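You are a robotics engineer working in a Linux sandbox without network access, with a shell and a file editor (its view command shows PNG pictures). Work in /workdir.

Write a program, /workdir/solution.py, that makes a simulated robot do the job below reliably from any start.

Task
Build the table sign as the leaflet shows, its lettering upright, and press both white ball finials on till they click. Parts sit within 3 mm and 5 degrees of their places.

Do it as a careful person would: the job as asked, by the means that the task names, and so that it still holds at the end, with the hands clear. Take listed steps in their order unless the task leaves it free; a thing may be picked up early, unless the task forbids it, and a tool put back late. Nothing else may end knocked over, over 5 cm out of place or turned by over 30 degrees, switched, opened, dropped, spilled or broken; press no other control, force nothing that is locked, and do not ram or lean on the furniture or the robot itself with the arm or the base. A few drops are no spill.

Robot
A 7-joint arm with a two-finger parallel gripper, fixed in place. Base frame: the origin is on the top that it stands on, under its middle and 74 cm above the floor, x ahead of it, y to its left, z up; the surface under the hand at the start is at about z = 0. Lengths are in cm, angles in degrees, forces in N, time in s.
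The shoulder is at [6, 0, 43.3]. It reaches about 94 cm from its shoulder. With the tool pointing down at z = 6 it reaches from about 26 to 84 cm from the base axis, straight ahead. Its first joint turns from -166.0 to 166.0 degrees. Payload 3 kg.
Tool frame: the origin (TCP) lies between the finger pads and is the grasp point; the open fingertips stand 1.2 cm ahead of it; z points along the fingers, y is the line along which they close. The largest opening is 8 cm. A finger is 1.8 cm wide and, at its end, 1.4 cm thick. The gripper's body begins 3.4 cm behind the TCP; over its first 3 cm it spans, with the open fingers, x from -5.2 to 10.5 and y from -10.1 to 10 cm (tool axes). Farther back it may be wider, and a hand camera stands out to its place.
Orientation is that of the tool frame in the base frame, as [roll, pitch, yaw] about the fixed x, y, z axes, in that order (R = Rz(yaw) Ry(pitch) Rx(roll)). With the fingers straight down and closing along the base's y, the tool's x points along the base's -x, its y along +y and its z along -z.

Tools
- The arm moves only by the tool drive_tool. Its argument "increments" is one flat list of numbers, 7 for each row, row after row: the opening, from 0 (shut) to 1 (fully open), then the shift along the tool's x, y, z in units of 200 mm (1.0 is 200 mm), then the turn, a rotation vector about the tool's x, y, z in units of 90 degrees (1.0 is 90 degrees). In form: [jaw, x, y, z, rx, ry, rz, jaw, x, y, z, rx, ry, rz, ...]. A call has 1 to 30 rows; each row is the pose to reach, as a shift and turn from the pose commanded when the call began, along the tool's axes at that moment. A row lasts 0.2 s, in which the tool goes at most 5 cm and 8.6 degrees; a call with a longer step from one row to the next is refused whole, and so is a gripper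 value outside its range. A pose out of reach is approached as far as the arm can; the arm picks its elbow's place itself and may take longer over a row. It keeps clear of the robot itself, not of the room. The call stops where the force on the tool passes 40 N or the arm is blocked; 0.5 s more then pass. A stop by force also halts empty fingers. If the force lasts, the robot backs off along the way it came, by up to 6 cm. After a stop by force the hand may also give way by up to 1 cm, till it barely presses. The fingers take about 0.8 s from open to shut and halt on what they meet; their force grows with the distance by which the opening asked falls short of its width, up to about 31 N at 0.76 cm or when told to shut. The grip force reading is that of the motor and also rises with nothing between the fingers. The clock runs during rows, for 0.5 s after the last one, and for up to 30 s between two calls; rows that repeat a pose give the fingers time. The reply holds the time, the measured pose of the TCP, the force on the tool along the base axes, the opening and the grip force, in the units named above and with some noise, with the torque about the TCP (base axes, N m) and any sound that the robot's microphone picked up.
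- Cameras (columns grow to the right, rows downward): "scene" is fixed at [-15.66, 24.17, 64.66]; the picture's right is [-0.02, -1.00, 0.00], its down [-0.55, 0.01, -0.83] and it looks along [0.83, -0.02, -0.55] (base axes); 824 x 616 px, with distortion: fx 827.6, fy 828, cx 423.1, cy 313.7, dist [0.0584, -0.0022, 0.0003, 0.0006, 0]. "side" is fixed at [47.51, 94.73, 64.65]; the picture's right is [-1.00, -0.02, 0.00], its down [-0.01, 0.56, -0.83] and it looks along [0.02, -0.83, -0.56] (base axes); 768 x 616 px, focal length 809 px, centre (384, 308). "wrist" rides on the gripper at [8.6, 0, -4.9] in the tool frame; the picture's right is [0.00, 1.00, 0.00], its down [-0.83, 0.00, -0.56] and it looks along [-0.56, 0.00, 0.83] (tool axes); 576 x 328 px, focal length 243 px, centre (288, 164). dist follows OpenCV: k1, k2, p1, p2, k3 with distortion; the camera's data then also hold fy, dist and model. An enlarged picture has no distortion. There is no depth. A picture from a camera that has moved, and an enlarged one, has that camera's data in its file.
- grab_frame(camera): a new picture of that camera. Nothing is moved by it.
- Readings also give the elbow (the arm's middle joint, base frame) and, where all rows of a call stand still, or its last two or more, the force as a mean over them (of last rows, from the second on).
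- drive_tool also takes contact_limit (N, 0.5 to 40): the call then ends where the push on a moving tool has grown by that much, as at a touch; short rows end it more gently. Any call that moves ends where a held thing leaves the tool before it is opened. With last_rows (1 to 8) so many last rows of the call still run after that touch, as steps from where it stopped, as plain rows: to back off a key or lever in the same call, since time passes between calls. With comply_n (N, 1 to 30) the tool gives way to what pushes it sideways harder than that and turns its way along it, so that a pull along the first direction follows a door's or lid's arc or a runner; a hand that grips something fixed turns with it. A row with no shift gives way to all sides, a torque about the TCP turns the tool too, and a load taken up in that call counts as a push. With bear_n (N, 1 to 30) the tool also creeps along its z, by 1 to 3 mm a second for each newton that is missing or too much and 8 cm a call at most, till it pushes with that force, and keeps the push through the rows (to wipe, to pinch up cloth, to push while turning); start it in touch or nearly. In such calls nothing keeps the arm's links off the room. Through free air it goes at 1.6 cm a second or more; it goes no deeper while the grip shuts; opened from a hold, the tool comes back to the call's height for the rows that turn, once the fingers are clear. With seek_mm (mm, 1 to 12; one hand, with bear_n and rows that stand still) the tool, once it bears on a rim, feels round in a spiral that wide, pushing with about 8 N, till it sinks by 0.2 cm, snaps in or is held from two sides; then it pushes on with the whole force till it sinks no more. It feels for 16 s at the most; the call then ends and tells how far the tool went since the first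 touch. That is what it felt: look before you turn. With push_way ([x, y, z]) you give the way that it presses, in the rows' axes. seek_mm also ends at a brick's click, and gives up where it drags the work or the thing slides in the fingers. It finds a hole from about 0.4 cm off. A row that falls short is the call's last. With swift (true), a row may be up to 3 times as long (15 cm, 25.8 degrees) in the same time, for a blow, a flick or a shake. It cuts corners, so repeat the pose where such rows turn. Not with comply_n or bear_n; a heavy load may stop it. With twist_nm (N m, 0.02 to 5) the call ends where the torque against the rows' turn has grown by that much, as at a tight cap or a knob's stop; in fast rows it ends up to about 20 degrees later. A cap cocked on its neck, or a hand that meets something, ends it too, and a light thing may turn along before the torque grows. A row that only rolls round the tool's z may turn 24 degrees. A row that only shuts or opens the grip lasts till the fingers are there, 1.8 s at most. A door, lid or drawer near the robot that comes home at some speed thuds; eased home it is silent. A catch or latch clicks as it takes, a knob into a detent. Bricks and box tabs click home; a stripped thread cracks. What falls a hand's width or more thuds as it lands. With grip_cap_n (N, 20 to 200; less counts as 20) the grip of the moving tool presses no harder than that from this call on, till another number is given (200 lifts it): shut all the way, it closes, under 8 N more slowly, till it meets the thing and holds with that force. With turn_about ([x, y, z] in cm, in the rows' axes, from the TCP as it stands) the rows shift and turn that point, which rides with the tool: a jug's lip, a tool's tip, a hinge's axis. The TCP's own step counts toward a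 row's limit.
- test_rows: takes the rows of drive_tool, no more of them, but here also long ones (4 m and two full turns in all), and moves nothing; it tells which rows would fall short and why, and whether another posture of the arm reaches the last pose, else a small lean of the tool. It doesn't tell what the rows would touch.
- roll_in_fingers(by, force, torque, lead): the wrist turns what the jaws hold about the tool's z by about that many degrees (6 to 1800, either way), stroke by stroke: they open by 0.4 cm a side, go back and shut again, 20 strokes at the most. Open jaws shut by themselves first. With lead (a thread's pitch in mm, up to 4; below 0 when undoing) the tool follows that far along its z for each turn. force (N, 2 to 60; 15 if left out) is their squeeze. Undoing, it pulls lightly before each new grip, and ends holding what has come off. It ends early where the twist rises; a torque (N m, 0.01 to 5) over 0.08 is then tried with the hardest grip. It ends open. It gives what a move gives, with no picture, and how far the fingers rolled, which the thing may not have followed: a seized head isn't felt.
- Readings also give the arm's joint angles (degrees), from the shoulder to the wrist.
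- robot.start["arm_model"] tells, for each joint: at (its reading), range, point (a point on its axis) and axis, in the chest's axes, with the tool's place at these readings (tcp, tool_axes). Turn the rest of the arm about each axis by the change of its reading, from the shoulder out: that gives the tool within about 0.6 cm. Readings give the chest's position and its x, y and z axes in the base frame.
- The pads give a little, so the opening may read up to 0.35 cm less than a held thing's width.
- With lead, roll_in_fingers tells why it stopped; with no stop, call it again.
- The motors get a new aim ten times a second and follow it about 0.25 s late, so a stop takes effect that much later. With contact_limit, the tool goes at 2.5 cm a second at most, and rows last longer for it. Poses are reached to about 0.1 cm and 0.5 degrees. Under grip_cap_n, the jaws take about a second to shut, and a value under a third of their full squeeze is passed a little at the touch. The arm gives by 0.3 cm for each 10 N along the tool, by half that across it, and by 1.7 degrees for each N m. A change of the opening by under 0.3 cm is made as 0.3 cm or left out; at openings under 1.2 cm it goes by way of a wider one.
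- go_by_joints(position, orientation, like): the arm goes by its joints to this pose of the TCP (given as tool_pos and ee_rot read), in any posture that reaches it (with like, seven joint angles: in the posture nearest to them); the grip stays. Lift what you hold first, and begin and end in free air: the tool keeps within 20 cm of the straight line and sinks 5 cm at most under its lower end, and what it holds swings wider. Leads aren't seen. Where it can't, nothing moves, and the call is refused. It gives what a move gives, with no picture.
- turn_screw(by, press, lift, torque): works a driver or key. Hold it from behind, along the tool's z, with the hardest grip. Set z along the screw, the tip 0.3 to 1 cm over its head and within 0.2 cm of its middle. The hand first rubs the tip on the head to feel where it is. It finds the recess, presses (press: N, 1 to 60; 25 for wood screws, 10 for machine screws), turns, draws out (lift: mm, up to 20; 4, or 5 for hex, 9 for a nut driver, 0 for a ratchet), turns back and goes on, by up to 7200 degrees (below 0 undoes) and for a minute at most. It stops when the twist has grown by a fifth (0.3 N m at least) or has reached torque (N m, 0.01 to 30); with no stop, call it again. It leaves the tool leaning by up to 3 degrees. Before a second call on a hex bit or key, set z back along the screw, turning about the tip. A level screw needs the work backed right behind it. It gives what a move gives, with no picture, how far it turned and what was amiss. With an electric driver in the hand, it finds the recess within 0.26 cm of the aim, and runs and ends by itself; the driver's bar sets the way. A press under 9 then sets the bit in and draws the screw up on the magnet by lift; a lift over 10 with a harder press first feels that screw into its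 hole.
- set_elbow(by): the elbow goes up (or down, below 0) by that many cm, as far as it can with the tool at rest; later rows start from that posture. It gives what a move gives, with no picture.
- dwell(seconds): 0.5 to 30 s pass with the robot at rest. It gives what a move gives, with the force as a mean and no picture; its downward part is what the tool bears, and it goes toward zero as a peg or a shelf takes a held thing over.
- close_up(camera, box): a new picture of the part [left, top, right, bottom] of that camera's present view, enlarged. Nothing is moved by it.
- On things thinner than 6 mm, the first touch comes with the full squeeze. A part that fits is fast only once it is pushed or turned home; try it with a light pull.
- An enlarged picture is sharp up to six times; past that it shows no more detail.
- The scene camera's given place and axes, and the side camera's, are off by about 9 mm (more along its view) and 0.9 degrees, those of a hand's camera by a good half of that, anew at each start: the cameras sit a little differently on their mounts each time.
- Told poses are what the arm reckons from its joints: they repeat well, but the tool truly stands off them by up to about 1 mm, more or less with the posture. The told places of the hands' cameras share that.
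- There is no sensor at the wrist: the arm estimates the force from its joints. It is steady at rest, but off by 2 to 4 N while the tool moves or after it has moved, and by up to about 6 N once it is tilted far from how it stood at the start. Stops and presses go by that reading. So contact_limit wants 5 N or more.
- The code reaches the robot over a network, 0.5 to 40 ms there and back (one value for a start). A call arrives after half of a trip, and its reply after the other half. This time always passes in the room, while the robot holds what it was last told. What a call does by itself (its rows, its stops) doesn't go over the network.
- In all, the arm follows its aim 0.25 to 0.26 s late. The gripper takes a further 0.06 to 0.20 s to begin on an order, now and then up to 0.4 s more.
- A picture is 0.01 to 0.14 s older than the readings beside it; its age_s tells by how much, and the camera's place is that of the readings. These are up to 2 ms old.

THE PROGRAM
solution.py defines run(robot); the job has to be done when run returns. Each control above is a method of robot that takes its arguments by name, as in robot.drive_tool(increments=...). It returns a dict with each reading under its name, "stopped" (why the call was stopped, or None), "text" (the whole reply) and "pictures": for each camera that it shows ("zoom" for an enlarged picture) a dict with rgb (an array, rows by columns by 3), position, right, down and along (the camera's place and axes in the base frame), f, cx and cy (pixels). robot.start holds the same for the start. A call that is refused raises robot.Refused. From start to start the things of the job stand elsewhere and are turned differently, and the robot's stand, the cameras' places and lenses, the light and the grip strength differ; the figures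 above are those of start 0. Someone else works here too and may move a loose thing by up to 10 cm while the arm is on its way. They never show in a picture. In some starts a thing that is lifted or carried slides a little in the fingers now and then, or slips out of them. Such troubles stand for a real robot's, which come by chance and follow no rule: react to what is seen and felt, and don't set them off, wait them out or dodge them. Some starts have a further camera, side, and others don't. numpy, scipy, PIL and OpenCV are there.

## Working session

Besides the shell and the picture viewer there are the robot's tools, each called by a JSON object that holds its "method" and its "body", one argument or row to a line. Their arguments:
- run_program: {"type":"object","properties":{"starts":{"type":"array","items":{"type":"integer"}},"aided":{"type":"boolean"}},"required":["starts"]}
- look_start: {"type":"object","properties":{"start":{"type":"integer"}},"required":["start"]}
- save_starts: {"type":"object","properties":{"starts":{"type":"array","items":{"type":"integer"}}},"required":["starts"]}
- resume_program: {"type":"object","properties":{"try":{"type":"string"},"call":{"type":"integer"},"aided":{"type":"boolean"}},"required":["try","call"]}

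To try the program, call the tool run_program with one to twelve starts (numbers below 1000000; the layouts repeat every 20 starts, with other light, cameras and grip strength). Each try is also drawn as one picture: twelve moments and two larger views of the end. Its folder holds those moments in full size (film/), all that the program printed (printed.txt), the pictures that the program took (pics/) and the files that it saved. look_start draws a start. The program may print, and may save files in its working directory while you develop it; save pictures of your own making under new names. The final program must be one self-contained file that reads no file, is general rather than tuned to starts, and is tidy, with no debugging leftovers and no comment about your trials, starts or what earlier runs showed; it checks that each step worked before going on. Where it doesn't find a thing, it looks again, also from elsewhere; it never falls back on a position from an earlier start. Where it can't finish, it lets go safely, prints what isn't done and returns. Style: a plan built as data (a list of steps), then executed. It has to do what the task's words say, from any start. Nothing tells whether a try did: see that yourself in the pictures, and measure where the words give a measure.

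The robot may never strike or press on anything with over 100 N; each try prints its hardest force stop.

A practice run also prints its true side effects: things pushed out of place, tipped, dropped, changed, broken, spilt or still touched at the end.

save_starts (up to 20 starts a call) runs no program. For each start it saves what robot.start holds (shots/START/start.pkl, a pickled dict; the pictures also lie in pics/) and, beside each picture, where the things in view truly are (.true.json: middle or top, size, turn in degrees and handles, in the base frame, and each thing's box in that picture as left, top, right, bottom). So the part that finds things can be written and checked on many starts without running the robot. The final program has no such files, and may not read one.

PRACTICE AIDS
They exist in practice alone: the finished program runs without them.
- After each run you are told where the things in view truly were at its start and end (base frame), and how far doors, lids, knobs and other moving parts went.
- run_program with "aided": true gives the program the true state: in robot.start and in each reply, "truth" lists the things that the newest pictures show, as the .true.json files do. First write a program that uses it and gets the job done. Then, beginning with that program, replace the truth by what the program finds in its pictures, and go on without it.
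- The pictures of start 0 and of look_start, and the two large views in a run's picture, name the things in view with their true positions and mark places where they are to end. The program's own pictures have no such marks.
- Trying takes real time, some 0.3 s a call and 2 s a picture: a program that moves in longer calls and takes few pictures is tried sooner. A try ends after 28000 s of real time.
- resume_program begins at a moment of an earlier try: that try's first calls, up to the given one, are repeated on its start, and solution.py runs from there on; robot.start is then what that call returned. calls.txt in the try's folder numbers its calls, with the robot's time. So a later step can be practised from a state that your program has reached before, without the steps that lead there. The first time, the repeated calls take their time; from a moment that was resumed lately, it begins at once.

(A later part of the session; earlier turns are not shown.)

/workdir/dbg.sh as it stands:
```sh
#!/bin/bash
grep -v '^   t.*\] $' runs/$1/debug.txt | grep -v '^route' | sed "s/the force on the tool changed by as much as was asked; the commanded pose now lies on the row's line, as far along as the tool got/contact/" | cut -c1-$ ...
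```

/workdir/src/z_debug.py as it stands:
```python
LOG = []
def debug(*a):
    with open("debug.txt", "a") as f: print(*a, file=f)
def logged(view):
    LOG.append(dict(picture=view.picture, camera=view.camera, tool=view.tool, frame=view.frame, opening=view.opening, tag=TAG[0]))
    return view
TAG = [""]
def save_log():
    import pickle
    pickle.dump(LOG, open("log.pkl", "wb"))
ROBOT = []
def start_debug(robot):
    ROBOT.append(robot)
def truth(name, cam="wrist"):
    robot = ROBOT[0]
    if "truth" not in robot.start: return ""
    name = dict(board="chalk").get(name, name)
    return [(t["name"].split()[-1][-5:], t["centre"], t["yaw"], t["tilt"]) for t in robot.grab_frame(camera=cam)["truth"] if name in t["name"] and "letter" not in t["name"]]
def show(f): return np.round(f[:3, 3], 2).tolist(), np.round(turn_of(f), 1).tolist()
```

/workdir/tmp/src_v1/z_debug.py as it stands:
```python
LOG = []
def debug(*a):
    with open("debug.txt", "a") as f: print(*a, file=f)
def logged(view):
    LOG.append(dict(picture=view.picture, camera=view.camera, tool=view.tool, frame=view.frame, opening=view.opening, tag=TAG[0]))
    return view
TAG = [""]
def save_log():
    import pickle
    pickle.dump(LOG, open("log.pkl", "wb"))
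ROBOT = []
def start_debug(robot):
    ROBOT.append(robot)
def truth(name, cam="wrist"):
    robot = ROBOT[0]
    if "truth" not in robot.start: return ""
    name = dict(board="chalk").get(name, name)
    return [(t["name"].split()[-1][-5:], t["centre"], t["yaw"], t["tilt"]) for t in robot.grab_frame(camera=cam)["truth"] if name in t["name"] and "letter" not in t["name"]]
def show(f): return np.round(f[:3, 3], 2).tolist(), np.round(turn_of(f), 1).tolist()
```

{"method": "run_program", "body": {
  "starts": [19,14,6,3,7,12],
  "aided": true
}}

```text
start 19: the program ran to its end; ended at 204 s after 113 calls; force stops 0; side effects: none; picture: runs/016_start19/film.png
truly, at the start (base frame, cm): terrazzo sign foot middle [9.6, 42.2, 1.6], turned -58.0 degrees; grooved post middle [15.3, 67.5, 8.0], turned 0.0 degrees; grooved post middle [21.7, 67.5, 8.0], turned 0.0 degrees; treats chalkboard middle [27.5, 32.0, 7.2], turned -90.0 degrees; white ball finial middle [32.4, 57.4, 1.1], turned -10.0 degrees; white ball finial middle [24.0, 36.3, 1.1], turned -76.0 degrees
truly, at the end (base frame, cm): terrazzo sign foot middle [9.6, 42.2, 1.6], turned -58.0 degrees; grooved post middle [15.3, 67.5, 8.0], turned 0.0 degrees; grooved post middle [15.8, 48.6, 0.9], turned 0.0 degrees; treats chalkboard middle [27.5, 32.0, 7.2], turned -90.0 degrees; white ball finial middle [32.4, 57.4, 1.1], turned -10.0 degrees; white ball finial middle [24.0, 36.3, 1.1], turned -76.0 degrees; leaflet middle [49.4, 51.7, 13.3], turned -90.0 degrees
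Setback while trying to stand the first post in the foot: the post is not in the fingers.
Setback while trying to stand the first post in the foot: the hand has no room to move the post.
Setback while trying to stand the first post in the foot: the hand has no room to move the post.
Setback while trying to stand the first post in the foot: the hand has no room to move the post.
Setback while trying to stand the first post in the foot: the hand has no room to move the post.
Setback while trying to stand the first post in the foot: the hand has no room to move the post.
Not done: stand the first post in the foot; stand the second post in the foot; slide the board down the grooves; put the first finial on; have the first finial click home; put the second finial on; have the second finial click home; check the finished sign.

start 14: the program ran to its end; ended at 990 s after 616 calls; force stops 0; side effects: none; picture: runs/016_start14/film.png
truly, at the start (base frame, cm): terrazzo sign foot middle [13.2, 44.3, 1.6], turned -160.0 degrees; grooved post middle [15.3, 77.5, 8.0], turned 0.0 degrees; grooved post middle [21.7, 77.5, 8.0], turned 0.0 degrees; treats chalkboard middle [27.5, 42.0, 7.2], turned -90.0 degrees; white ball finial middle [10.3, 80.2, 1.1], turned -124.0 degrees; white ball finial middle [1.4, 54.8, 1.1], turned 15.0 degrees
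truly, at the end (base frame, cm): terrazzo sign foot middle [13.2, 44.3, 1.6], turned -160.0 degrees; grooved post middle [7.0, 42.1, 8.7], turned -160.0 degrees; grooved post middle [19.5, 46.6, 8.7], turned 18.0 degrees; treats chalkboard middle [13.2, 44.4, 9.2], turned 20.0 degrees; white ball finial middle [10.3, 80.2, 1.1], turned -124.0 degrees; white ball finial middle [-0.8, 20.7, 1.2], turned -33.0 degrees; yellow letter block middle [13.5, 19.5, 1.5], turned 0.0 degrees; pink letter block middle [20.3, 19.0, 1.5], turned -90.0 degrees; purple letter block middle [14.0, 13.2, 1.5], turned -90.0 degrees; red letter block middle [20.7, 13.0, 1.5], turned 90.0 degrees
Setback while trying to stand the first post in the foot: the post is not in the fingers.
Setback while trying to put the first finial on: the finial is not in the fingers.
Setback while trying to put the first finial on: the finial could not be found again.
Setback while trying to put the first finial on: the hand has no room to move the finial.
Setback while trying to put the first finial on: the hand has no room to move the finial.
Setback while trying to put the first finial on: the hand has no room to move the finial.
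Setback while trying to put the first finial on: the hand has no room to move the finial.
Not done: put the first finial on; have the first finial click home; put the second finial on; have the second finial click home; check the finished sign.

start 6: the program ran to its end; ended at 811 s after 517 calls; force stops 0; side effects: none; picture: runs/016_start6/film.png
truly, at the start (base frame, cm): terrazzo sign foot middle [22.5, 41.1, 1.6], turned 11.0 degrees; grooved post middle [20.3, 57.5, 8.0], turned 0.0 degrees; grooved post middle [26.7, 57.5, 8.0], turned 0.0 degrees; treats chalkboard middle [32.5, 22.0, 7.2], turned -90.0 degrees; white ball finial middle [16.8, 29.8, 1.1], turned 44.0 degrees; white ball finial middle [28.7, 31.2, 1.1], turned -136.0 degrees; pink letter block middle [25.3, -1.0, 1.5], turned -90.0 degrees
truly, at the end (base frame, cm): terrazzo sign foot middle [22.5, 41.1, 1.6], turned 11.0 degrees; grooved post middle [29.0, 42.5, 8.7], turned 11.0 degrees; grooved post middle [16.0, 39.8, 8.7], turned -169.0 degrees; treats chalkboard middle [22.5, 41.1, 9.2], turned -168.0 degrees; white ball finial middle [15.5, 39.7, 16.1], turned 100.0 degrees; white ball finial middle [29.5, 42.6, 16.1], turned -93.0 degrees; leaflet middle [55.8, 56.7, 13.3], turned -90.0 degrees
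Setback while trying to stand the first post in the foot: the post is not in the fingers.
Setback while trying to put the first finial on: the finial is not in the fingers.
The sign is built.

start 3: the program ran to its end; ended at 579 s after 365 calls; force stops 0; side effects: none; picture: runs/016_start3/film.png
truly, at the start (base frame, cm): terrazzo sign foot middle [30.7, 64.5, 1.6], turned 93.0 degrees; grooved post middle [15.3, 67.5, 8.0], turned 0.0 degrees; grooved post middle [21.7, 67.5, 8.0], turned 0.0 degrees; treats chalkboard middle [27.5, 32.0, 7.2], turned -90.0 degrees; white ball finial middle [14.3, 40.9, 1.1], turned -5.0 degrees; white ball finial middle [22.1, 47.6, 1.1], turned -110.0 degrees
truly, at the end (base frame, cm): terrazzo sign foot middle [30.7, 64.5, 1.6], turned 93.0 degrees; grooved post middle [31.0, 57.9, 8.7], turned -86.0 degrees; grooved post middle [30.3, 71.2, 8.7], turned 93.0 degrees; treats chalkboard middle [30.6, 64.5, 9.2], turned -87.0 degrees; white ball finial middle [14.3, 40.9, 1.1], turned -5.0 degrees; white ball finial middle [25.6, 54.1, 1.2], turned 155.0 degrees; leaflet middle [50.6, 67.0, 13.3], turned -89.0 degrees
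Setback while trying to stand the first post in the foot: the post is not in the fingers.
Setback while trying to put the first finial on: the finial is not in the fingers.
Setback while trying to put the first finial on: the hand has no room to move the finial.
Setback while trying to put the first finial on: the hand has no room to move the finial.
Setback while trying to put the first finial on: the hand has no room to move the finial.
Setback while trying to put the first finial on: the hand has no room to move the finial.
Setback while trying to put the first finial on: the hand has no room to move the finial.
Not done: put the first finial on; have the first finial click home; put the second finial on; have the second finial click home; check the finished sign.

start 7: the program ran to its end; ended at 249 s after 128 calls; force stops 0; side effects: none; picture: runs/016_start7/film.png
truly, at the start (base frame, cm): terrazzo sign foot middle [23.8, -61.1, 1.6], turned 30.0 degrees; grooved post middle [36.9, -65.6, 8.0], turned -135.0 degrees; grooved post middle [32.4, -70.2, 8.0], turned -135.0 degrees; treats chalkboard middle [3.2, -49.2, 7.2], turned 135.0 degrees; white ball finial middle [6.0, -28.6, 1.1], turned 75.0 degrees; white ball finial middle [32.5, -45.0, 1.1], turned 171.0 degrees
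truly, at the end (base frame, cm): terrazzo sign foot middle [23.8, -61.1, 1.6], turned 30.0 degrees; grooved post middle [36.9, -65.6, 8.0], turned -135.0 degrees; grooved post middle [22.7, -71.5, 0.9], turned -51.0 degrees; treats chalkboard middle [3.2, -49.2, 7.2], turned 135.0 degrees; white ball finial middle [6.0, -28.6, 1.1], turned 75.0 degrees; white ball finial middle [32.5, -45.0, 1.1], turned 171.0 degrees; leaflet middle [6.4, -83.3, 13.3], turned 135.0 degrees
Setback while trying to stand the first post in the foot: the post is not in the fingers.
Setback while trying to stand the first post in the foot: the hand has no room to move the post.
Setback while trying to stand the first post in the foot: the hand has no room to move the post.
Setback while trying to stand the first post in the foot: the hand has no room to move the post.
Setback while trying to stand the first post in the foot: the hand has no room to move the post.
Setback while trying to stand the first post in the foot: the hand has no room to move the post.
Not done: stand the first post in the foot; stand the second post in the foot; slide the board down the grooves; put the first finial on; have the first finial click home; put the second finial on; have the second finial click home; check the finished sign.

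start 12: the program ran to its end; ended at 225 s after 120 calls; force stops 0; side effects: none; picture: runs/016_start12/film.png
truly, at the start (base frame, cm): terrazzo sign foot middle [8.1, 58.8, 1.6], turned 175.0 degrees; grooved post middle [15.3, 72.5, 8.0], turned 0.0 degrees; grooved post middle [21.7, 72.5, 8.0], turned 0.0 degrees; treats chalkboard middle [27.5, 37.0, 7.2], turned -90.0 degrees; white ball finial middle [38.3, 27.7, 1.1], turned -143.0 degrees; white ball finial middle [28.4, 64.8, 1.1], turned -31.0 degrees
truly, at the end (base frame, cm): terrazzo sign foot middle [8.1, 58.8, 1.6], turned 175.0 degrees; grooved post middle [4.1, 64.9, 1.1], turned 180.0 degrees; grooved post middle [21.7, 72.5, 8.0], turned 0.0 degrees; treats chalkboard middle [27.5, 37.0, 7.2], turned -90.0 degrees; white ball finial middle [38.3, 27.7, 1.1], turned -143.0 degrees; white ball finial middle [28.4, 64.8, 1.1], turned -31.0 degrees
Setback while trying to stand the first post in the foot: the post is not in the fingers.
Setback while trying to stand the first post in the foot: the hand has no room to move the post.
Setback while trying to stand the first post in the foot: the hand has no room to move the post.
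Setback while trying to stand the first post in the foot: the hand has no room to move the post.
Setback while trying to stand the first post in the foot: the hand has no room to move the post.
Setback while trying to stand the first post in the foot: the hand has no room to move the post.
Not done: stand the first post in the foot; stand the second post in the foot; slide the board down the grooves; put the first finial on; have the first finial click home; put the second finial on; have the second finial click home; check the finished sign.
```

```bash
cd /workdir && for s in 19 14 6 3 7 12; do echo "## $s"; ./dbg.sh 016_start$s 230 | grep "DROPPED\|EXAMINED\|set aside\|free spot\|room for" | uniq | head -16; done
```

```text
## 19
room for ball ([24.09, 36.2, -0.0], [0.0, -0.0, 0.0]) 2
room for ball ([32.47, 57.2, -0.0], [0.0, -0.0, -0.0]) 467
DROPPED [('post', [15.3, 67.5, 8.0], 0.0, 0), ('post', [15.8, 48.6, 0.9], 0.0, 90)]
EXAMINED post q 0.93 [15.84 48.56  0.79] lean 90 [(90, 412), (90, 506), (90, 564)] [('post', [15.3, 67.5, 8.0], 0.0, 0), ('post', [15.8, 48.6, 0.9], 0.0, 90)]
free spot [-5. 36.  0.] 11.712457664072755 1.0
## 14
room for ball ([1.34, 54.83, -0.0], [0.0, -0.0, -0.0]) 601
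room for ball ([10.22, 80.17, -0.0], [0.0, 0.0, -0.0]) 7
DROPPED [('post', [6.0, 62.2, 1.1], -89.0, 90), ('post', [21.7, 77.5, 8.0], 0.0, 0)]
EXAMINED post q 0.18 [-9.75 64.91 10.81] lean 77 [(77, -295), (100, -302), (79, -301)] [('post', [6.0, 62.2, 1.1], -89.0, 90), ('post', [21.7, 77.5, 8.0], 0.0, 0)]
EXAMINED post q 0.88 [ 5.97 62.22  1.15] lean 90 [(90, 383), (90, 467), (90, 524)] [('post', [6.0, 62.2, 1.1], -89.0, 90), ('post', [21.7, 77.5, 8.0], 0.0, 0)]
free spot [19. 64.  0.] 10.813348409281204 1.0
set aside 7 pick slant 0 put slant 90 lean 90 -> 0
EXAMINED post q 0.87 [19.26 63.68  7.3 ] lean 0 [(0, 402)] [('post', [19.3, 63.7, 7.3], 180.0, 0), ('post', [21.7, 77.5, 8.0], 0.0, 0)]
DROPPED [('inial', [10.3, 80.2, 1.1], -124.0, 0), ('inial', [-0.8, 20.7, 1.2], -33.0, 89)]
EXAMINED finial q 0.56 [20.19 18.74  1.1 ] lean 123 [(123, 25), (92, 2), (3, 6)] [('inial', [10.3, 80.2, 1.1], -124.0, 0), ('inial', [-0.8, 20.7, 1.2], -33.0, 89)]
EXAMINED finial q 0.44 [13.61 20.01  1.12] lean 131 [(56, -12), (5, -10), (131, -2)] [('inial', [10.3, 80.2, 1.1], -124.0, 0), ('inial', [-0.8, 20.7, 1.2], -33.0, 89)]
EXAMINED finial q 0.53 [20.89 12.61  1.2 ] lean 51 [(128, 8), (51, 9), (51, 9)] [('inial', [10.3, 80.2, 1.1], -124.0, 0), ('inial', [-0.8, 20.7, 1.2], -33.0, 89)]
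EXAMINED finial q 0.49 [20.27 18.54  1.18] lean 45 [(50, 5), (2, 2), (45, 7)] [('inial', [10.3, 80.2, 1.1], -124.0, 0), ('inial', [-0.8, 20.7, 1.2], -33.0, 89)]
EXAMINED finial q 0.99 [-1.07 20.58  1.  ] lean 80 [(1, 23), (80, 28), (99, 27)] [('inial', [10.3, 80.2, 1.1], -124.0, 0), ('inial', [-0.8, 20.7, 1.2], -33.0, 89)]
free spot [ 1. 62.  0.] 16.47961275660353 1.0
## 6
room for ball ([16.74, 30.0, -0.0], [0.0, -0.0, -0.0]) 8
free spot [-1. 37.  0.] 12.243501615148855 0.9895833333333334
set aside 8 pick slant 20 put slant 20 lean 0 -> 0
EXAMINED finial q 0.90 [-0.48 37.56  1.18] lean 2 [(46, 31), (46, 42), (2, 77)] [('inial', [-0.5, 37.4, 1.1], 59.0, 0), ('inial', [28.7, 31.2, 1.1], -136.0, 0)]
room for ball ([28.64, 31.38, -0.0], [0.0, -0.0, 0.0]) 126
DROPPED [('post', [20.3, 57.5, 8.0], 0.0, 0), ('post', [25.5, 45.1, 4.1], -1.0, 90)]
EXAMINED post q 0.90 [25.37 45.18  4.17] lean 90 [(90, 124), (90, 466), (90, 474)] [('post', [20.3, 57.5, 8.0], 0.0, 0), ('post', [25.5, 45.1, 4.1], -1.0, 90)]
free spot [ 1. 47.  0.] 7.404597530286978 1.0
set aside 15 pick slant 10 put slant 80 lean 90 -> 0
EXAMINED post q 0.87 [ 0.66 46.77  7.43] lean 0 [(0, 455)] [('post', [20.3, 57.5, 8.0], 0.0, 0), ('post', [0.7, 46.6, 7.3], -90.0, 0)]
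DROPPED [('inial', [-5.6, 66.4, 1.1], 59.0, 0), ('inial', [28.7, 31.2, 1.1], -136.0, 0)]
EXAMINED finial q 0.25 [15.5  39.72 16.14] lean 4 [(4, -36)] [('inial', [-5.6, 66.4, 1.1], 59.0, 0), ('inial', [28.7, 31.2, 1.1], -136.0, 0)]
EXAMINED finial q 0.89 [-5.6  66.63  1.19] lean 2 [(104, 45), (81, 50), (2, 81)] [('inial', [-5.6, 66.4, 1.1], 59.0, 0), ('inial', [28.7, 31.2, 1.1], -136.0, 0)]
## 3
room for ball ([14.26, 40.86, -0.0], [0.0, -0.0, 0.0]) 639
room for ball ([22.02, 47.51, -0.0], [-0.0, -0.0, -0.0]) 534
DROPPED [('post', [15.3, 67.5, 8.0], 0.0, 0), ('post', [33.4, 67.2, 4.3], -177.0, 90)]
EXAMINED post q 0.92 [33.38 67.18  4.23] lean 90 [(90, 119), (90, 428), (90, 462)] [('post', [15.3, 67.5, 8.0], 0.0, 0), ('post', [33.4, 67.2, 4.3], -177.0, 90)]
free spot [42. 54.  0.] -1.6868401546705871 0.7604166666666666
set aside 113 pick slant 0 put slant 80 lean 90 -> 10
EXAMINED post q 0.85 [40.21 52.96  7.22] lean 0 [(0, 330)] [('post', [15.3, 67.5, 8.0], 0.0, 0), ('post', [40.3, 53.0, 7.3], 30.0, 0)]
DROPPED [('inial', [14.3, 40.9, 1.1], -5.0, 0), ('inial', [25.6, 54.1, 1.2], 155.0, 89)]
EXAMINED finial q 0.82 [25.57 54.12  1.12] lean 89 [(89, 93), (89, 95), (88, 94)] [('inial', [14.3, 40.9, 1.1], -5.0, 0), ('inial', [25.6, 54.1, 1.2], 155.0, 89)]
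free spot [42. 54.  0.] -1.6868401546705871 0.7604166666666666
## 7
room for ball ([6.03, -28.54, -0.0], [-0.0, 0.0, -0.0]) 688
room for ball ([32.44, -44.9, -0.0], [-0.0, 0.0, -0.0]) 554
DROPPED [('post', [36.9, -65.6, 8.0], -135.0, 0), ('post', [22.7, -71.5, 0.9], -51.0, 90)]
EXAMINED post q 0.20 [ 42.24 -40.81  10.84] lean 102 [(102, -277), (77, -332), (102, -261)] [('post', [36.9, -65.6, 8.0], -135.0, 0), ('post', [22.7, -71.5, 0.9], -51.0, 90)]
EXAMINED post q 0.94 [ 22.64 -71.48   0.86] lean 90 [(90, 379), (90, 535), (90, 588)] [('post', [36.9, -65.6, 8.0], -135.0, 0), ('post', [22.7, -71.5, 0.9], -51.0, 90)]
free spot [ 26. -29.   0.] 16.19892274962547 1.0
## 12
room for ball ([28.01, 64.25, -0.0], [0.0, -0.0, 0.0]) 558
room for ball ([37.92, 27.54, -0.0], [-0.0, -0.0, -0.0]) 534
DROPPED [('post', [4.1, 64.9, 1.1], 180.0, 90), ('post', [21.7, 72.5, 8.0], 0.0, 0)]
EXAMINED post q 0.81 [ 4.16 64.86  1.13] lean 90 [(90, 101), (90, 391), (90, 439)] [('post', [4.1, 64.9, 1.1], 180.0, 90), ('post', [21.7, 72.5, 8.0], 0.0, 0)]
free spot [-3. 40.  0.] 15.357480632767619 1.0
```

```bash
cd /workdir; ls; wc -l src/*.py; cat build.sh; cat dbg.sh
```

```text
__pycache__
acc.py
acc2.py
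build.sh
chk.py
dbg.sh
ev.py
fb.py
fb2.py
fb3.py
fb4.py
fm.py
fm2.py
fm3.py
m1.py
m2.py
m3.py
m4.py
meas.py
mont.py
off.py
pf.py
pics
runs
s10.py
s11.py
s12.py
s13.py
s14.py
s15.py
s16.py
s17.py
s2.py
s3.py
s4.py
s5.py
s6.py
s7.py
s8.py
s9.py
shots
solution.py
src
start0
sub.py
t1.py
t2.py
t3.py
t4.py
t5.py
t6.py
tmp
x1.py
x2.py
x3.py
x4.py
x5.py
x6.py
x7.py
x8.py
xlib.py
   83 src/a_head.py
   86 src/b_shape.py
  109 src/c_kit.py
   86 src/d_arm.py
   70 src/e_hand.py
  217 src/f_vision.py
  106 src/fa_spot.py
   43 src/g_eyes.py
  128 src/h_space.py
  312 src/i_scout.py
  416 src/j_build.py
   19 src/z_debug.py
 1675 total
#!/bin/bash
cd /workdir; cat src/z_debug.py $(LC_ALL=C ls src/[a-w]*_*.py) > solution.py; python3 -m py_compile solution.py && python3 -c "exec(open('solution.py').read())"
#!/bin/bash
grep -v '^   t.*\] $' runs/$1/debug.txt | grep -v '^route' | sed "s/the force on the tool changed by as much as was asked; the commanded pose now lies on the row's line, as far along as the tool got/contact/" | cut -c1-${2:-220}
```

```bash
cd /workdir; cat src/j_build.py
```

```text
# ---------------------------------------------------------------- taking and putting down

Kind = namedtuple("Kind", "shape opening handle yaws host seats tip entry push")
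"""How a part is handled: the fingers' opening round it; the point where they take it, and from which sides;
what takes it, and its places there; its leading point; how far above its place that meets the host; the last push."""

KINDS = {
    "post": Kind(POST, 4.2, (0, 0, 12.1), range(0, 360, 90), "foot",
                 [flat(SOCKET_X, 0, FOOT_TOP - TENON), flat(-SOCKET_X, 0, FOOT_TOP - TENON, 180)], (0, 0, 0), TENON, 12),
    "board": Kind(BOARD, 2.5, (0, 0, 4.3), (0, 180), "foot",
                  [flat(0, 0, FOOT_TOP + BOARD_REST, yaw) for yaw in (0, 180)], (0, 0, -2), 11.0, 8),
    "finial": Kind(BALL, 3.6, (0, 0, BALL_MIDDLE), range(0, 360, 15), "post",
                   [flat(PEG_X, 0, POST_TOP, yaw) for yaw in range(0, 360, 30)], (0, 0, 0), 1.0, 30),
}

FINGERTIPS = box((-0.9, 0.9), (-3.5, 3.5), (1.2,))
HOVER = 6.0


def lowest(frame, points):
    return carry(frame, points)[:, 2].min()


def clear_of(floor, tool):
    """The tool's pose, raised as far as the fingertips need to stay off a surface at that height."""
    return raised(tool, max(0.0, floor + 0.25 - lowest(tool, FINGERTIPS)))


def has_fallen(part):
    return lean_of(part.frame) > 15


def slant_of(tool):
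    return 180 - lean_of(tool)


def grips_on(part):
    """The tool's poses that close the fingers on a part along a level line, each with what it costs to hold it so.

    A finial is taken alike however it lies, and also a little askew, which helps in tight places.
    """
    kind, frame, skews = KINDS[part.name], part.frame, [(np.eye(4), 0)]
    if part.name == "finial":
        frame = pose(part.middle() - kind.handle)
        skews += [(skew, 5) for way in (-1, 1) for skew in (pose((0.35 * way, 0, 0)), pose(turn=(5 * way, 0, 0)))]
    floor = max(0.0, lowest(part.frame, part.shape.corners) - 0.1)
    for yaw, tilt, (skew, cost) in itertools.product(kind.yaws, range(-180, 180, 10), skews):
        tool = frame @ upright_tool(kind.handle, yaw, tilt) @ skew
        if slant_of(tool) < 52 and abs(tool[2, 1]) < 0.2:
            tool = clear_of(floor, tool)
            off = carry(inverse(tool) @ frame, kind.handle)
            if abs(off[0]) < 0.55 and off[2] < 0.8:
                yield tool, cost + slant_of(tool) ** 2 / 120


class Handler(Scout):
    """Takes loose parts, puts them down, and finds them again."""

    def ways_to_take(self, part, space):
        """The feasible grips on a part, each after its cost and the part."""
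        ways = list(grips_on(part))
        if not ways:
            return []
        tools, costs = zip(*ways)
        costs += space.costs([[raised(tool, HOVER), tool] for tool in tools], KINDS[part.name].opening, part)
        costs += 30 * space.hidden([raised(tool, HOVER) @ self.eyes.seat for tool in tools], part.middle(), part)
        return [(cost, part, inverse(part.frame) @ tool) for cost, tool in zip(costs, tools) if cost < FEASIBLE]

    def see_loose(self, part):
        """Measures a part from just above it."""
        if has_fallen(part):
            return self.measure([part], self.pictures(part), (0.2, 0.2, 0.05, 0.5, 0.5, 1), 0.45)
        if part.name == "post":
            views = self.pictures(part, POST.corners, POST_HEAD)
            return self.measure([part], views, on_table(0.25, 1)) and not self.check_groove(part, views[1:])
        return self.measure([part], self.pictures(part), on_table(0.25, 1 if part.name == "board" else 0.01), 0.55)

    def see_held(self, part):
        """Measures how a part sits in the fingers, and looks more widely if it has slid in them."""
        self.check_grip()
        if part.name == "post":
            spots, play = (POST.solids[0], POST.solids[1], POST_HEAD), np.array((0.4, 0.03, 0.4, 0.2, 4, 0.3))
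        elif part.name == "board":
            near = np.sign(carry(inverse(part.frame), self.eyes.seat[:3, 3])[0])
            spots, play = BOARD_EDGE * (near, 1, 1), np.array((0.4, 0.03, 0.4, 0.2, 4, 0.3))
        else:
            spots, play = (), np.array((0.2, 0.03, 0.2, 0.2, 1, 0.01))
        seen = self.measure([part], self.pictures(part, *spots, slack=0.4), play, 0.72)
        if not seen:
            self.measure([part], self.pictures(part, *spots, slack=2), play * (3, 1, 3, 1, 2, 1), 0.5)
            seen = self.measure([part], self.pictures(part, *spots, slack=0.4), play)
        debug("TRUTH", truth(part.name))  # DEBUG
        if not seen:
            raise Trouble(f"the {part.name} is not seen in the fingers")

    def take(self, part, grip):
        hand = self.hand
        hand.set_opening(KINDS[part.name].opening)
        self.travel(raised(part.frame @ grip, HOVER))
        part.home = part.frame
        if not self.see_loose(part):
            self.lose(part)
            raise Trouble(f"the {part.name} is not as it was seen")
        goal = part.frame @ grip
        hand.go(raised(goal, HOVER - 2))
        if not hand.feel(goal):
            raise Trouble(f"the fingers met something on the way to the {part.name}")
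        hand.rest()
        hand.go(goal)
        hand.set_opening(0)
        part.home, part.frame, part.held = part.frame, inverse(hand.tool) @ part.frame, True
        self.check_grip()
        if not hand.go(raised(hand.aim, 5), 1.0):
            self.check_grip()
            raise Trouble(f"the {part.name} does not come up")
        hand.rest()
        self.see_held(part)

    def let_go(self, opening):
        self.hand.set_opening(opening)
        self.hand.go(raised(self.hand.aim, HOVER), 1.5)
        self.hand.rest()

    def put_down(self, part, place):
        """Lowers the held part till it bears at a place, and lets go. How it then rests is yet to be seen."""
        tool = clear_of(0.2, place @ inverse(part.frame))
        self.travel(raised(tool, HOVER))
        self.hand.feel(raised(tool, -0.25), 0.3)
        part.home = place
        self.lose(part)
        self.let_go(KINDS[part.name].opening)

    def foreseen(self):
        """The space as it will be when the posts and the board stand in the foot."""
        space, foot = copy.copy(self.space), self.named("foot")[0].frame
        space.parts = [part for part in space.parts if part.name not in ("post", "board")]
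        space.parts += [Part(name, KINDS[name].shape, foot @ seat) for name in ("post", "board") for seat in KINDS[name].seats]
        return space

    def free_spot(self, part):
        """A point on the bare table, well within reach and away from everything but the part."""
        ways = list(itertools.product(range(32, 66, 3), self.bearing + np.arange(-60, 61, 4)))
        points = np.array([self.arm.base + flat(0, 0, 0, bearing)[:3, 0] * radius for radius, bearing in ways])
        fence = self.space.fence()
        gaps = [other.shape.distance(carry(inverse(other.frame), points + 2 * UP))
                for other in self.space.standing() + self.foreseen().standing() if other is not part]
        gaps = np.min([*gaps, -(points[:, :2] @ fence[:, :2].T + fence[:, 2]).max(1)], axis=0)
        patches = points[:, None] + lathe([(radius, 0) for radius in (2, 5, 8, 11)])
        table = self.table_tint()
        bare = np.max([(np.abs(view.tint_at(patches) - table) < 0.2).mean(1) for view in self.overviews], axis=0)
        merit = np.minimum(gaps, 16) + 100 * bare - np.abs(norm(points - self.arm.base) - 50) / 8 - norm(points - part.middle()) / 20
        debug("free spot", points[merit.argmax()].round(), gaps[merit.argmax()], bare[merit.argmax()])  # DEBUG
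        return points[merit.argmax()]

    def set_aside(self, part):
        """Takes a part to a free spot and puts it down as upright as the hand can."""
        kind, point = KINDS[part.name], self.free_spot(part)
        slants = range(-90, 91, 10) if has_fallen(part) else range(-20, 21, 10)
        tools = [upright_tool(point + UP * max(kind.handle[2], 1.7), yaw, tilt) for yaw in range(0, 360, 30) for tilt in slants]
        later = self.space.costs([[raised(tool, HOVER), tool] for tool in tools], kind.opening, part)
        ways = []
        for cost, _, grip in self.ways_to_take(part, self.space):
            leans = np.array([lean_of(tool @ inverse(grip)) for tool in tools])
            costs = cost + later + leans * (10 if part.name == "post" else 1)
            ways.append((costs.min(), grip, tools[costs.argmin()]))
        cost, grip, tool = min(ways, key=lambda way: way[0], default=(np.inf, None, None))
        if cost > FEASIBLE + 2 * min(lean_of(part.frame), 60):
            raise Trouble(f"the hand has no room to move the {part.name}")
        debug("set aside", round(cost), "pick slant", round(180 - lean_of(part.frame @ grip)), "put slant", round(180 - lean_of(tool)), "lean", round(lean_of(part.frame)), "->", round(lean_of(tool @ inverse(grip))))  # DEBUG
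        self.take(part, grip)
        place = tool @ part.frame
        place = levelled(place) if lean_of(place) < 15 else place
        self.put_down(part, raised(place, -lowest(place, part.shape.corners)))
        self.find_missing()

    def places(self, name):
        """The free places for a kind of part: the host and the pose on it."""
        kind = KINDS[name]
        taken = [part.frame[:3, 3] for part in self.named(name) if part.mounted]
        hosts = [host for host in self.named(kind.host) if host in self.sign()]
        return [(host, seat) for host in hosts for seat in kind.seats
                if all(norm((host.frame @ seat)[:3, 3] - point) > 3 for point in taken)]

    def in_place(self, part):
        """Whether a part sits at a place that is free. A finial counts from when it is on its peg."""
        offsets = [inverse(host.frame @ seat) @ part.frame for host, seat in self.places(part.name)]
        if part.name == "finial":
            return any(norm(offset[:3, 3]) < 0.7 for offset in offsets)
        return any(norm(carry(offset, part.shape.middle) - part.shape.middle) < 0.3 and norm(turn_of(offset)) < 5
                   for offset in offsets)

    def find_missing(self):
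        """Finds each part that was moved, was put down or has slipped from the fingers."""
        while self.missing:
            part = self.missing[0]
            seats = {tuple((host.frame @ seat)[:2, 3].round()): host.frame @ seat for host, seat in self.places(part.name)}
            likely = list(seats.values()) + ([] if part.name == "finial" else [part.home])
            if not any(self.examine(part, guesses) for guesses in self.leads(part, likely)):
                raise Trouble(f"the {part.name} could not be found again")
            if part.name == "finial" and lean_of(part.frame) < 25:
                part.frame = flat(*part.middle()[:2], part.frame[2, 3] if part.frame[2, 3] > 1 else 0)
            part.mounted = self.in_place(part)
            self.space.parts.append(self.missing.pop(0))
            inward = unit(self.named("foot")[0].middle() - part.middle())
            self.space.sites.append((part.middle() + 8 * inward)[:2])

    def recover(self):
        """After a setback: puts back what the hand holds, and looks for what has gone astray."""
        self.rise(self.hand.tool[2, 3] + 3)
        if self.load():
            self.put_down(self.load(), self.load().home)
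        self.find_missing()

    def withdraw(self):
        """Sets down whatever the hand still holds, right where it is, and takes the hand away."""
        if self.load():
            self.hand.feel(raised(self.hand.aim, 1.5 - self.hand.aim[2, 3]))
            self.let_go(KINDS[self.load().name].opening)
        self.rise(SIDE_VIEW_HEIGHT)


# ---------------------------------------------------------------- building

class Builder(Handler):
    """Mounts the parts."""

    def make_room(self):
        """Moves each finial aside that the hand could hardly get at once the sign stands."""
        for ball in self.named("finial"):
            later = len(self.ways_to_take(ball, self.foreseen()))
            debug("room for ball", show(ball.frame), later)  # DEBUG
            if later < 25 and len(self.ways_to_take(ball, self.space)) > 2 * later + 5:
                self.set_aside(ball)

    def place_costs(self, name, grips):
        """For each free place and each grip, what it costs to mount the part there."""
        kind, places = KINDS[name], self.places(name)
        costs = []
        for host, group in itertools.groupby(places, key=lambda place: place[0]):
            tools = [host.frame @ seat @ grip for _, seat in group for grip in grips]
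            costs.append(self.space.costs([[raised(tool, kind.entry + 3), tool] for tool in tools], kind.opening, host))
        return places, np.concatenate(costs).reshape(len(places), -1)

    def best_grip(self, parts):
        """The part and the grip on it that suit both the taking and the mounting best."""
        ways = sorted((way for part in parts for way in self.ways_to_take(part, self.space)), key=lambda way: way[0])[:60]
        if ways:
            costs = self.place_costs(parts[0].name, [grip for _, _, grip in ways])[1].min(0) + [way[0] for way in ways]
            debug("best grip", parts[0].name, round(costs.min(), 1), show(ways[costs.argmin()][2]))  # DEBUG
            if costs.min() < 2 * FEASIBLE:
                return ways[costs.argmin()][1:]
        raise Trouble(f"the hand has no room to take and mount the {parts[0].name}")

    def see_sign(self, spread):
        sign = self.sign()
        seen = self.measure(sign, self.pictures(sign[0]), spread)
        debug("TRUTH", truth("foot"))  # DEBUG
        return seen

    def bring(self, part):
        """Carries the held part to high above a free place, and returns that."""
        for _ in range(3):
            places, costs = self.place_costs(part.name, [inverse(part.frame)])
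            if costs.min() > FEASIBLE:
                raise Trouble(f"the hand has no room to mount the {part.name}")
            host, seat = places[costs.argmin()]
            place = host.frame @ seat
            self.travel(raised(place, 20 - lowest(place, part.shape.corners)) @ inverse(part.frame))
            self.see_held(part)
            if self.see_sign(on_table(0.5, 1.5)):
                return host, seat
            self.find_sign()
        raise Trouble("the foot is not where it was seen")

    def line_up(self, part, host, seat):
        """Takes the held part to just short of its host, and measures both from there."""
        hand = self.hand
        free = hand.feel(raised(host.frame @ seat, KINDS[part.name].entry + 1.3) @ inverse(part.frame))
        if not free:
            hand.go(raised(hand.aim, 1.5))
        hand.rest()
        self.see_held(part)
        if not self.see_sign(on_table(0.2, 0.5)):
            raise Trouble("the foot is not where it was seen")
        if host.mounted and not self.measure([host], self.pictures(host, POST_HEAD, slack=0.4), on_table(0.15, 0.5)):
            raise Trouble("the peg is not seen")

    def lower(self, part, place, height, step, limit):
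        """Lowers the held part without turning it, steering its leading point to the height above its place."""
        hand, tip = self.hand, KINDS[part.name].tip
        hand.aim = hand.tool
        way = carry(raised(place, height), tip) - carry(part.at(hand.tool), tip)
        free = hand.feel(shifted(hand.aim, way), step, limit)
        self.check_grip()
        debug("lower to", height, "free", free, "left", np.round(carry(part.at(hand.tool), tip) - carry(place, tip), 2), np.round(turn_of(inverse(place) @ part.at(hand.tool)), 1))  # DEBUG
        return free

    def insert(self, part, place):
        """Lowers the held part by feel and pushes it home. Tells whether it went in; if not, it is lifted off."""
        hand, kind = self.hand, KINDS[part.name]
        hand.go(raised(place, kind.entry + 1.0) @ inverse(part.frame))
        hand.rest()
        for height in (kind.entry + 0.6, kind.entry + 0.25, *np.arange(kind.entry - 0.5, 0.6, -1.5), -0.8):
            if not self.lower(part, place, height, 0.15 if abs(height - kind.entry) < 1 else 0.3, 8):
                break
        left = (part.at(hand.tool) - place)[2, 3]
        if left < 0.7:
            self.lower(part, place, left - 1.5, 0.1, kind.push)
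        else:
            hand.go(raised(hand.aim, 0.5))
        return left < 0.7

    def mount(self, part):
        kind = KINDS[part.name]
        host, seat = self.bring(part)
        for aside in ((0, 0), (0, 0), (0.07, 0), (-0.07, 0), (0, 0.07), (0, -0.07)):
            self.line_up(part, host, seat)
            if self.insert(part, host.frame @ seat @ flat(*aside)):
                break
        else:
            raise Trouble(f"the {part.name} does not go in")
        part.frame, part.held = host.frame @ seat, False
        self.let_go(kind.opening)
        seen = self.measure([part], self.pictures(part), (0.2, 0.2, 0.05, 0.01, 0.01, 0.5))
        debug("TRUTH", truth(part.name))  # DEBUG
        part.mounted = seen and self.in_place(part)
        if not part.mounted:
            self.lose(part)
            raise Trouble(f"the {part.name} is not seen in its place")

    def add(self, name, count):
        """Mounts parts of a kind till there are so many on the sign, standing up first any that has fallen."""
        for _ in range(10):
            loose = [part for part in self.named(name) if not part.mounted]
            if len(self.named(name)) - len(loose) >= count:
                return
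            fallen = [part for part in loose if has_fallen(part)]
            if fallen:
                self.set_aside(fallen[0])
            else:
                self.take(*self.best_grip(loose))
                self.mount(self.load())
        raise Trouble(f"the {name} does not stay upright")

    def click_home(self, count):
        """Unless so many finials have clicked, presses on those on the pegs with the shut fingertips."""
        hand = self.hand
        for ball in [part for part in self.named("finial") if part.mounted]:
            if hand.clicks >= count:
                return
            top = carry(ball.frame, UP * BALL_TOP)
            tools = [upright_tool(top, yaw, tilt) @ pose(-1.2 * UP) for yaw in range(0, 360, 30) for tilt in (-10, 0, 10)]
            costs = self.space.costs([[raised(tool, HOVER), tool] for tool in tools], 0, ball)
            tool = tools[np.argmin(costs + [slant_of(tool) for tool in tools])]
            hand.set_opening(0)
            self.travel(raised(tool, HOVER))
            hand.feel(raised(tool, -1.5), 0.2, KINDS["finial"].push)
            self.let_go(KINDS["finial"].opening)
        if hand.clicks < count:
            raise Trouble("no click was heard")

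    def inspect(self):
        """Looks at the whole sign from three sides."""
        sign = self.sign()
        points = np.vstack([carry(part.frame, part.shape.corners) for part in sign])
        views = self.around(points.mean(0), lambda: self.eyes.close(points, 1))
        if not all(self.compare([part], views, (0.15, 0.15, 0.15, 1, 1, 1)).quality > 0.5 for part in sign):
            raise Trouble("not all parts are seen in their places")


# ---------------------------------------------------------------- the plan

Step = namedtuple("Step", "goal action arguments", defaults=[()])

PLAN = [
    Step("find the foot, the posts and the board", Builder.survey),
    Step("find the finials", Builder.find_finials),
    Step("keep the finials within reach", Builder.make_room),
    Step("stand the first post in the foot", Builder.add, ("post", 1)),
    Step("stand the second post in the foot", Builder.add, ("post", 2)),
    Step("slide the board down the grooves", Builder.add, ("board", 1)),
    Step("put the first finial on", Builder.add, ("finial", 1)),
    Step("have the first finial click home", Builder.click_home, (1,)),
    Step("put the second finial on", Builder.add, ("finial", 2)),
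    Step("have the second finial click home", Builder.click_home, (2,)),
    Step("check the finished sign", Builder.inspect),
]
ATTEMPTS = 6


def carry_out(builder, step, failures):
    """Tries a step, and after a setback again. Tells whether it worked."""
    for attempt in range(ATTEMPTS):
        builder.space.setbacks = attempt
        try:
            if attempt:
                builder.recover()
            step.action(builder, *step.arguments)
            return True
        except failures as trouble:
            print(f"Setback while trying to {step.goal}: {trouble}.")
            debug("TROUBLE", trouble, truth("", "scene"), truth("", "wrist"))  # DEBUG
    return False


def run(robot):
    start_debug(robot)  # DEBUG
    builder, undone = Builder(robot), list(PLAN)
    while undone and carry_out(builder, undone[0], (Trouble, robot.Refused)):
        undone.pop(0)
        debug("=====", undone[0].goal if undone else "end", truth("", "scene"))  # DEBUG
    builder.withdraw()
    print("Not done: " + "; ".join(step.goal for step in undone) + "." if undone else "The sign is built.")
    save_log()  # DEBUG
```

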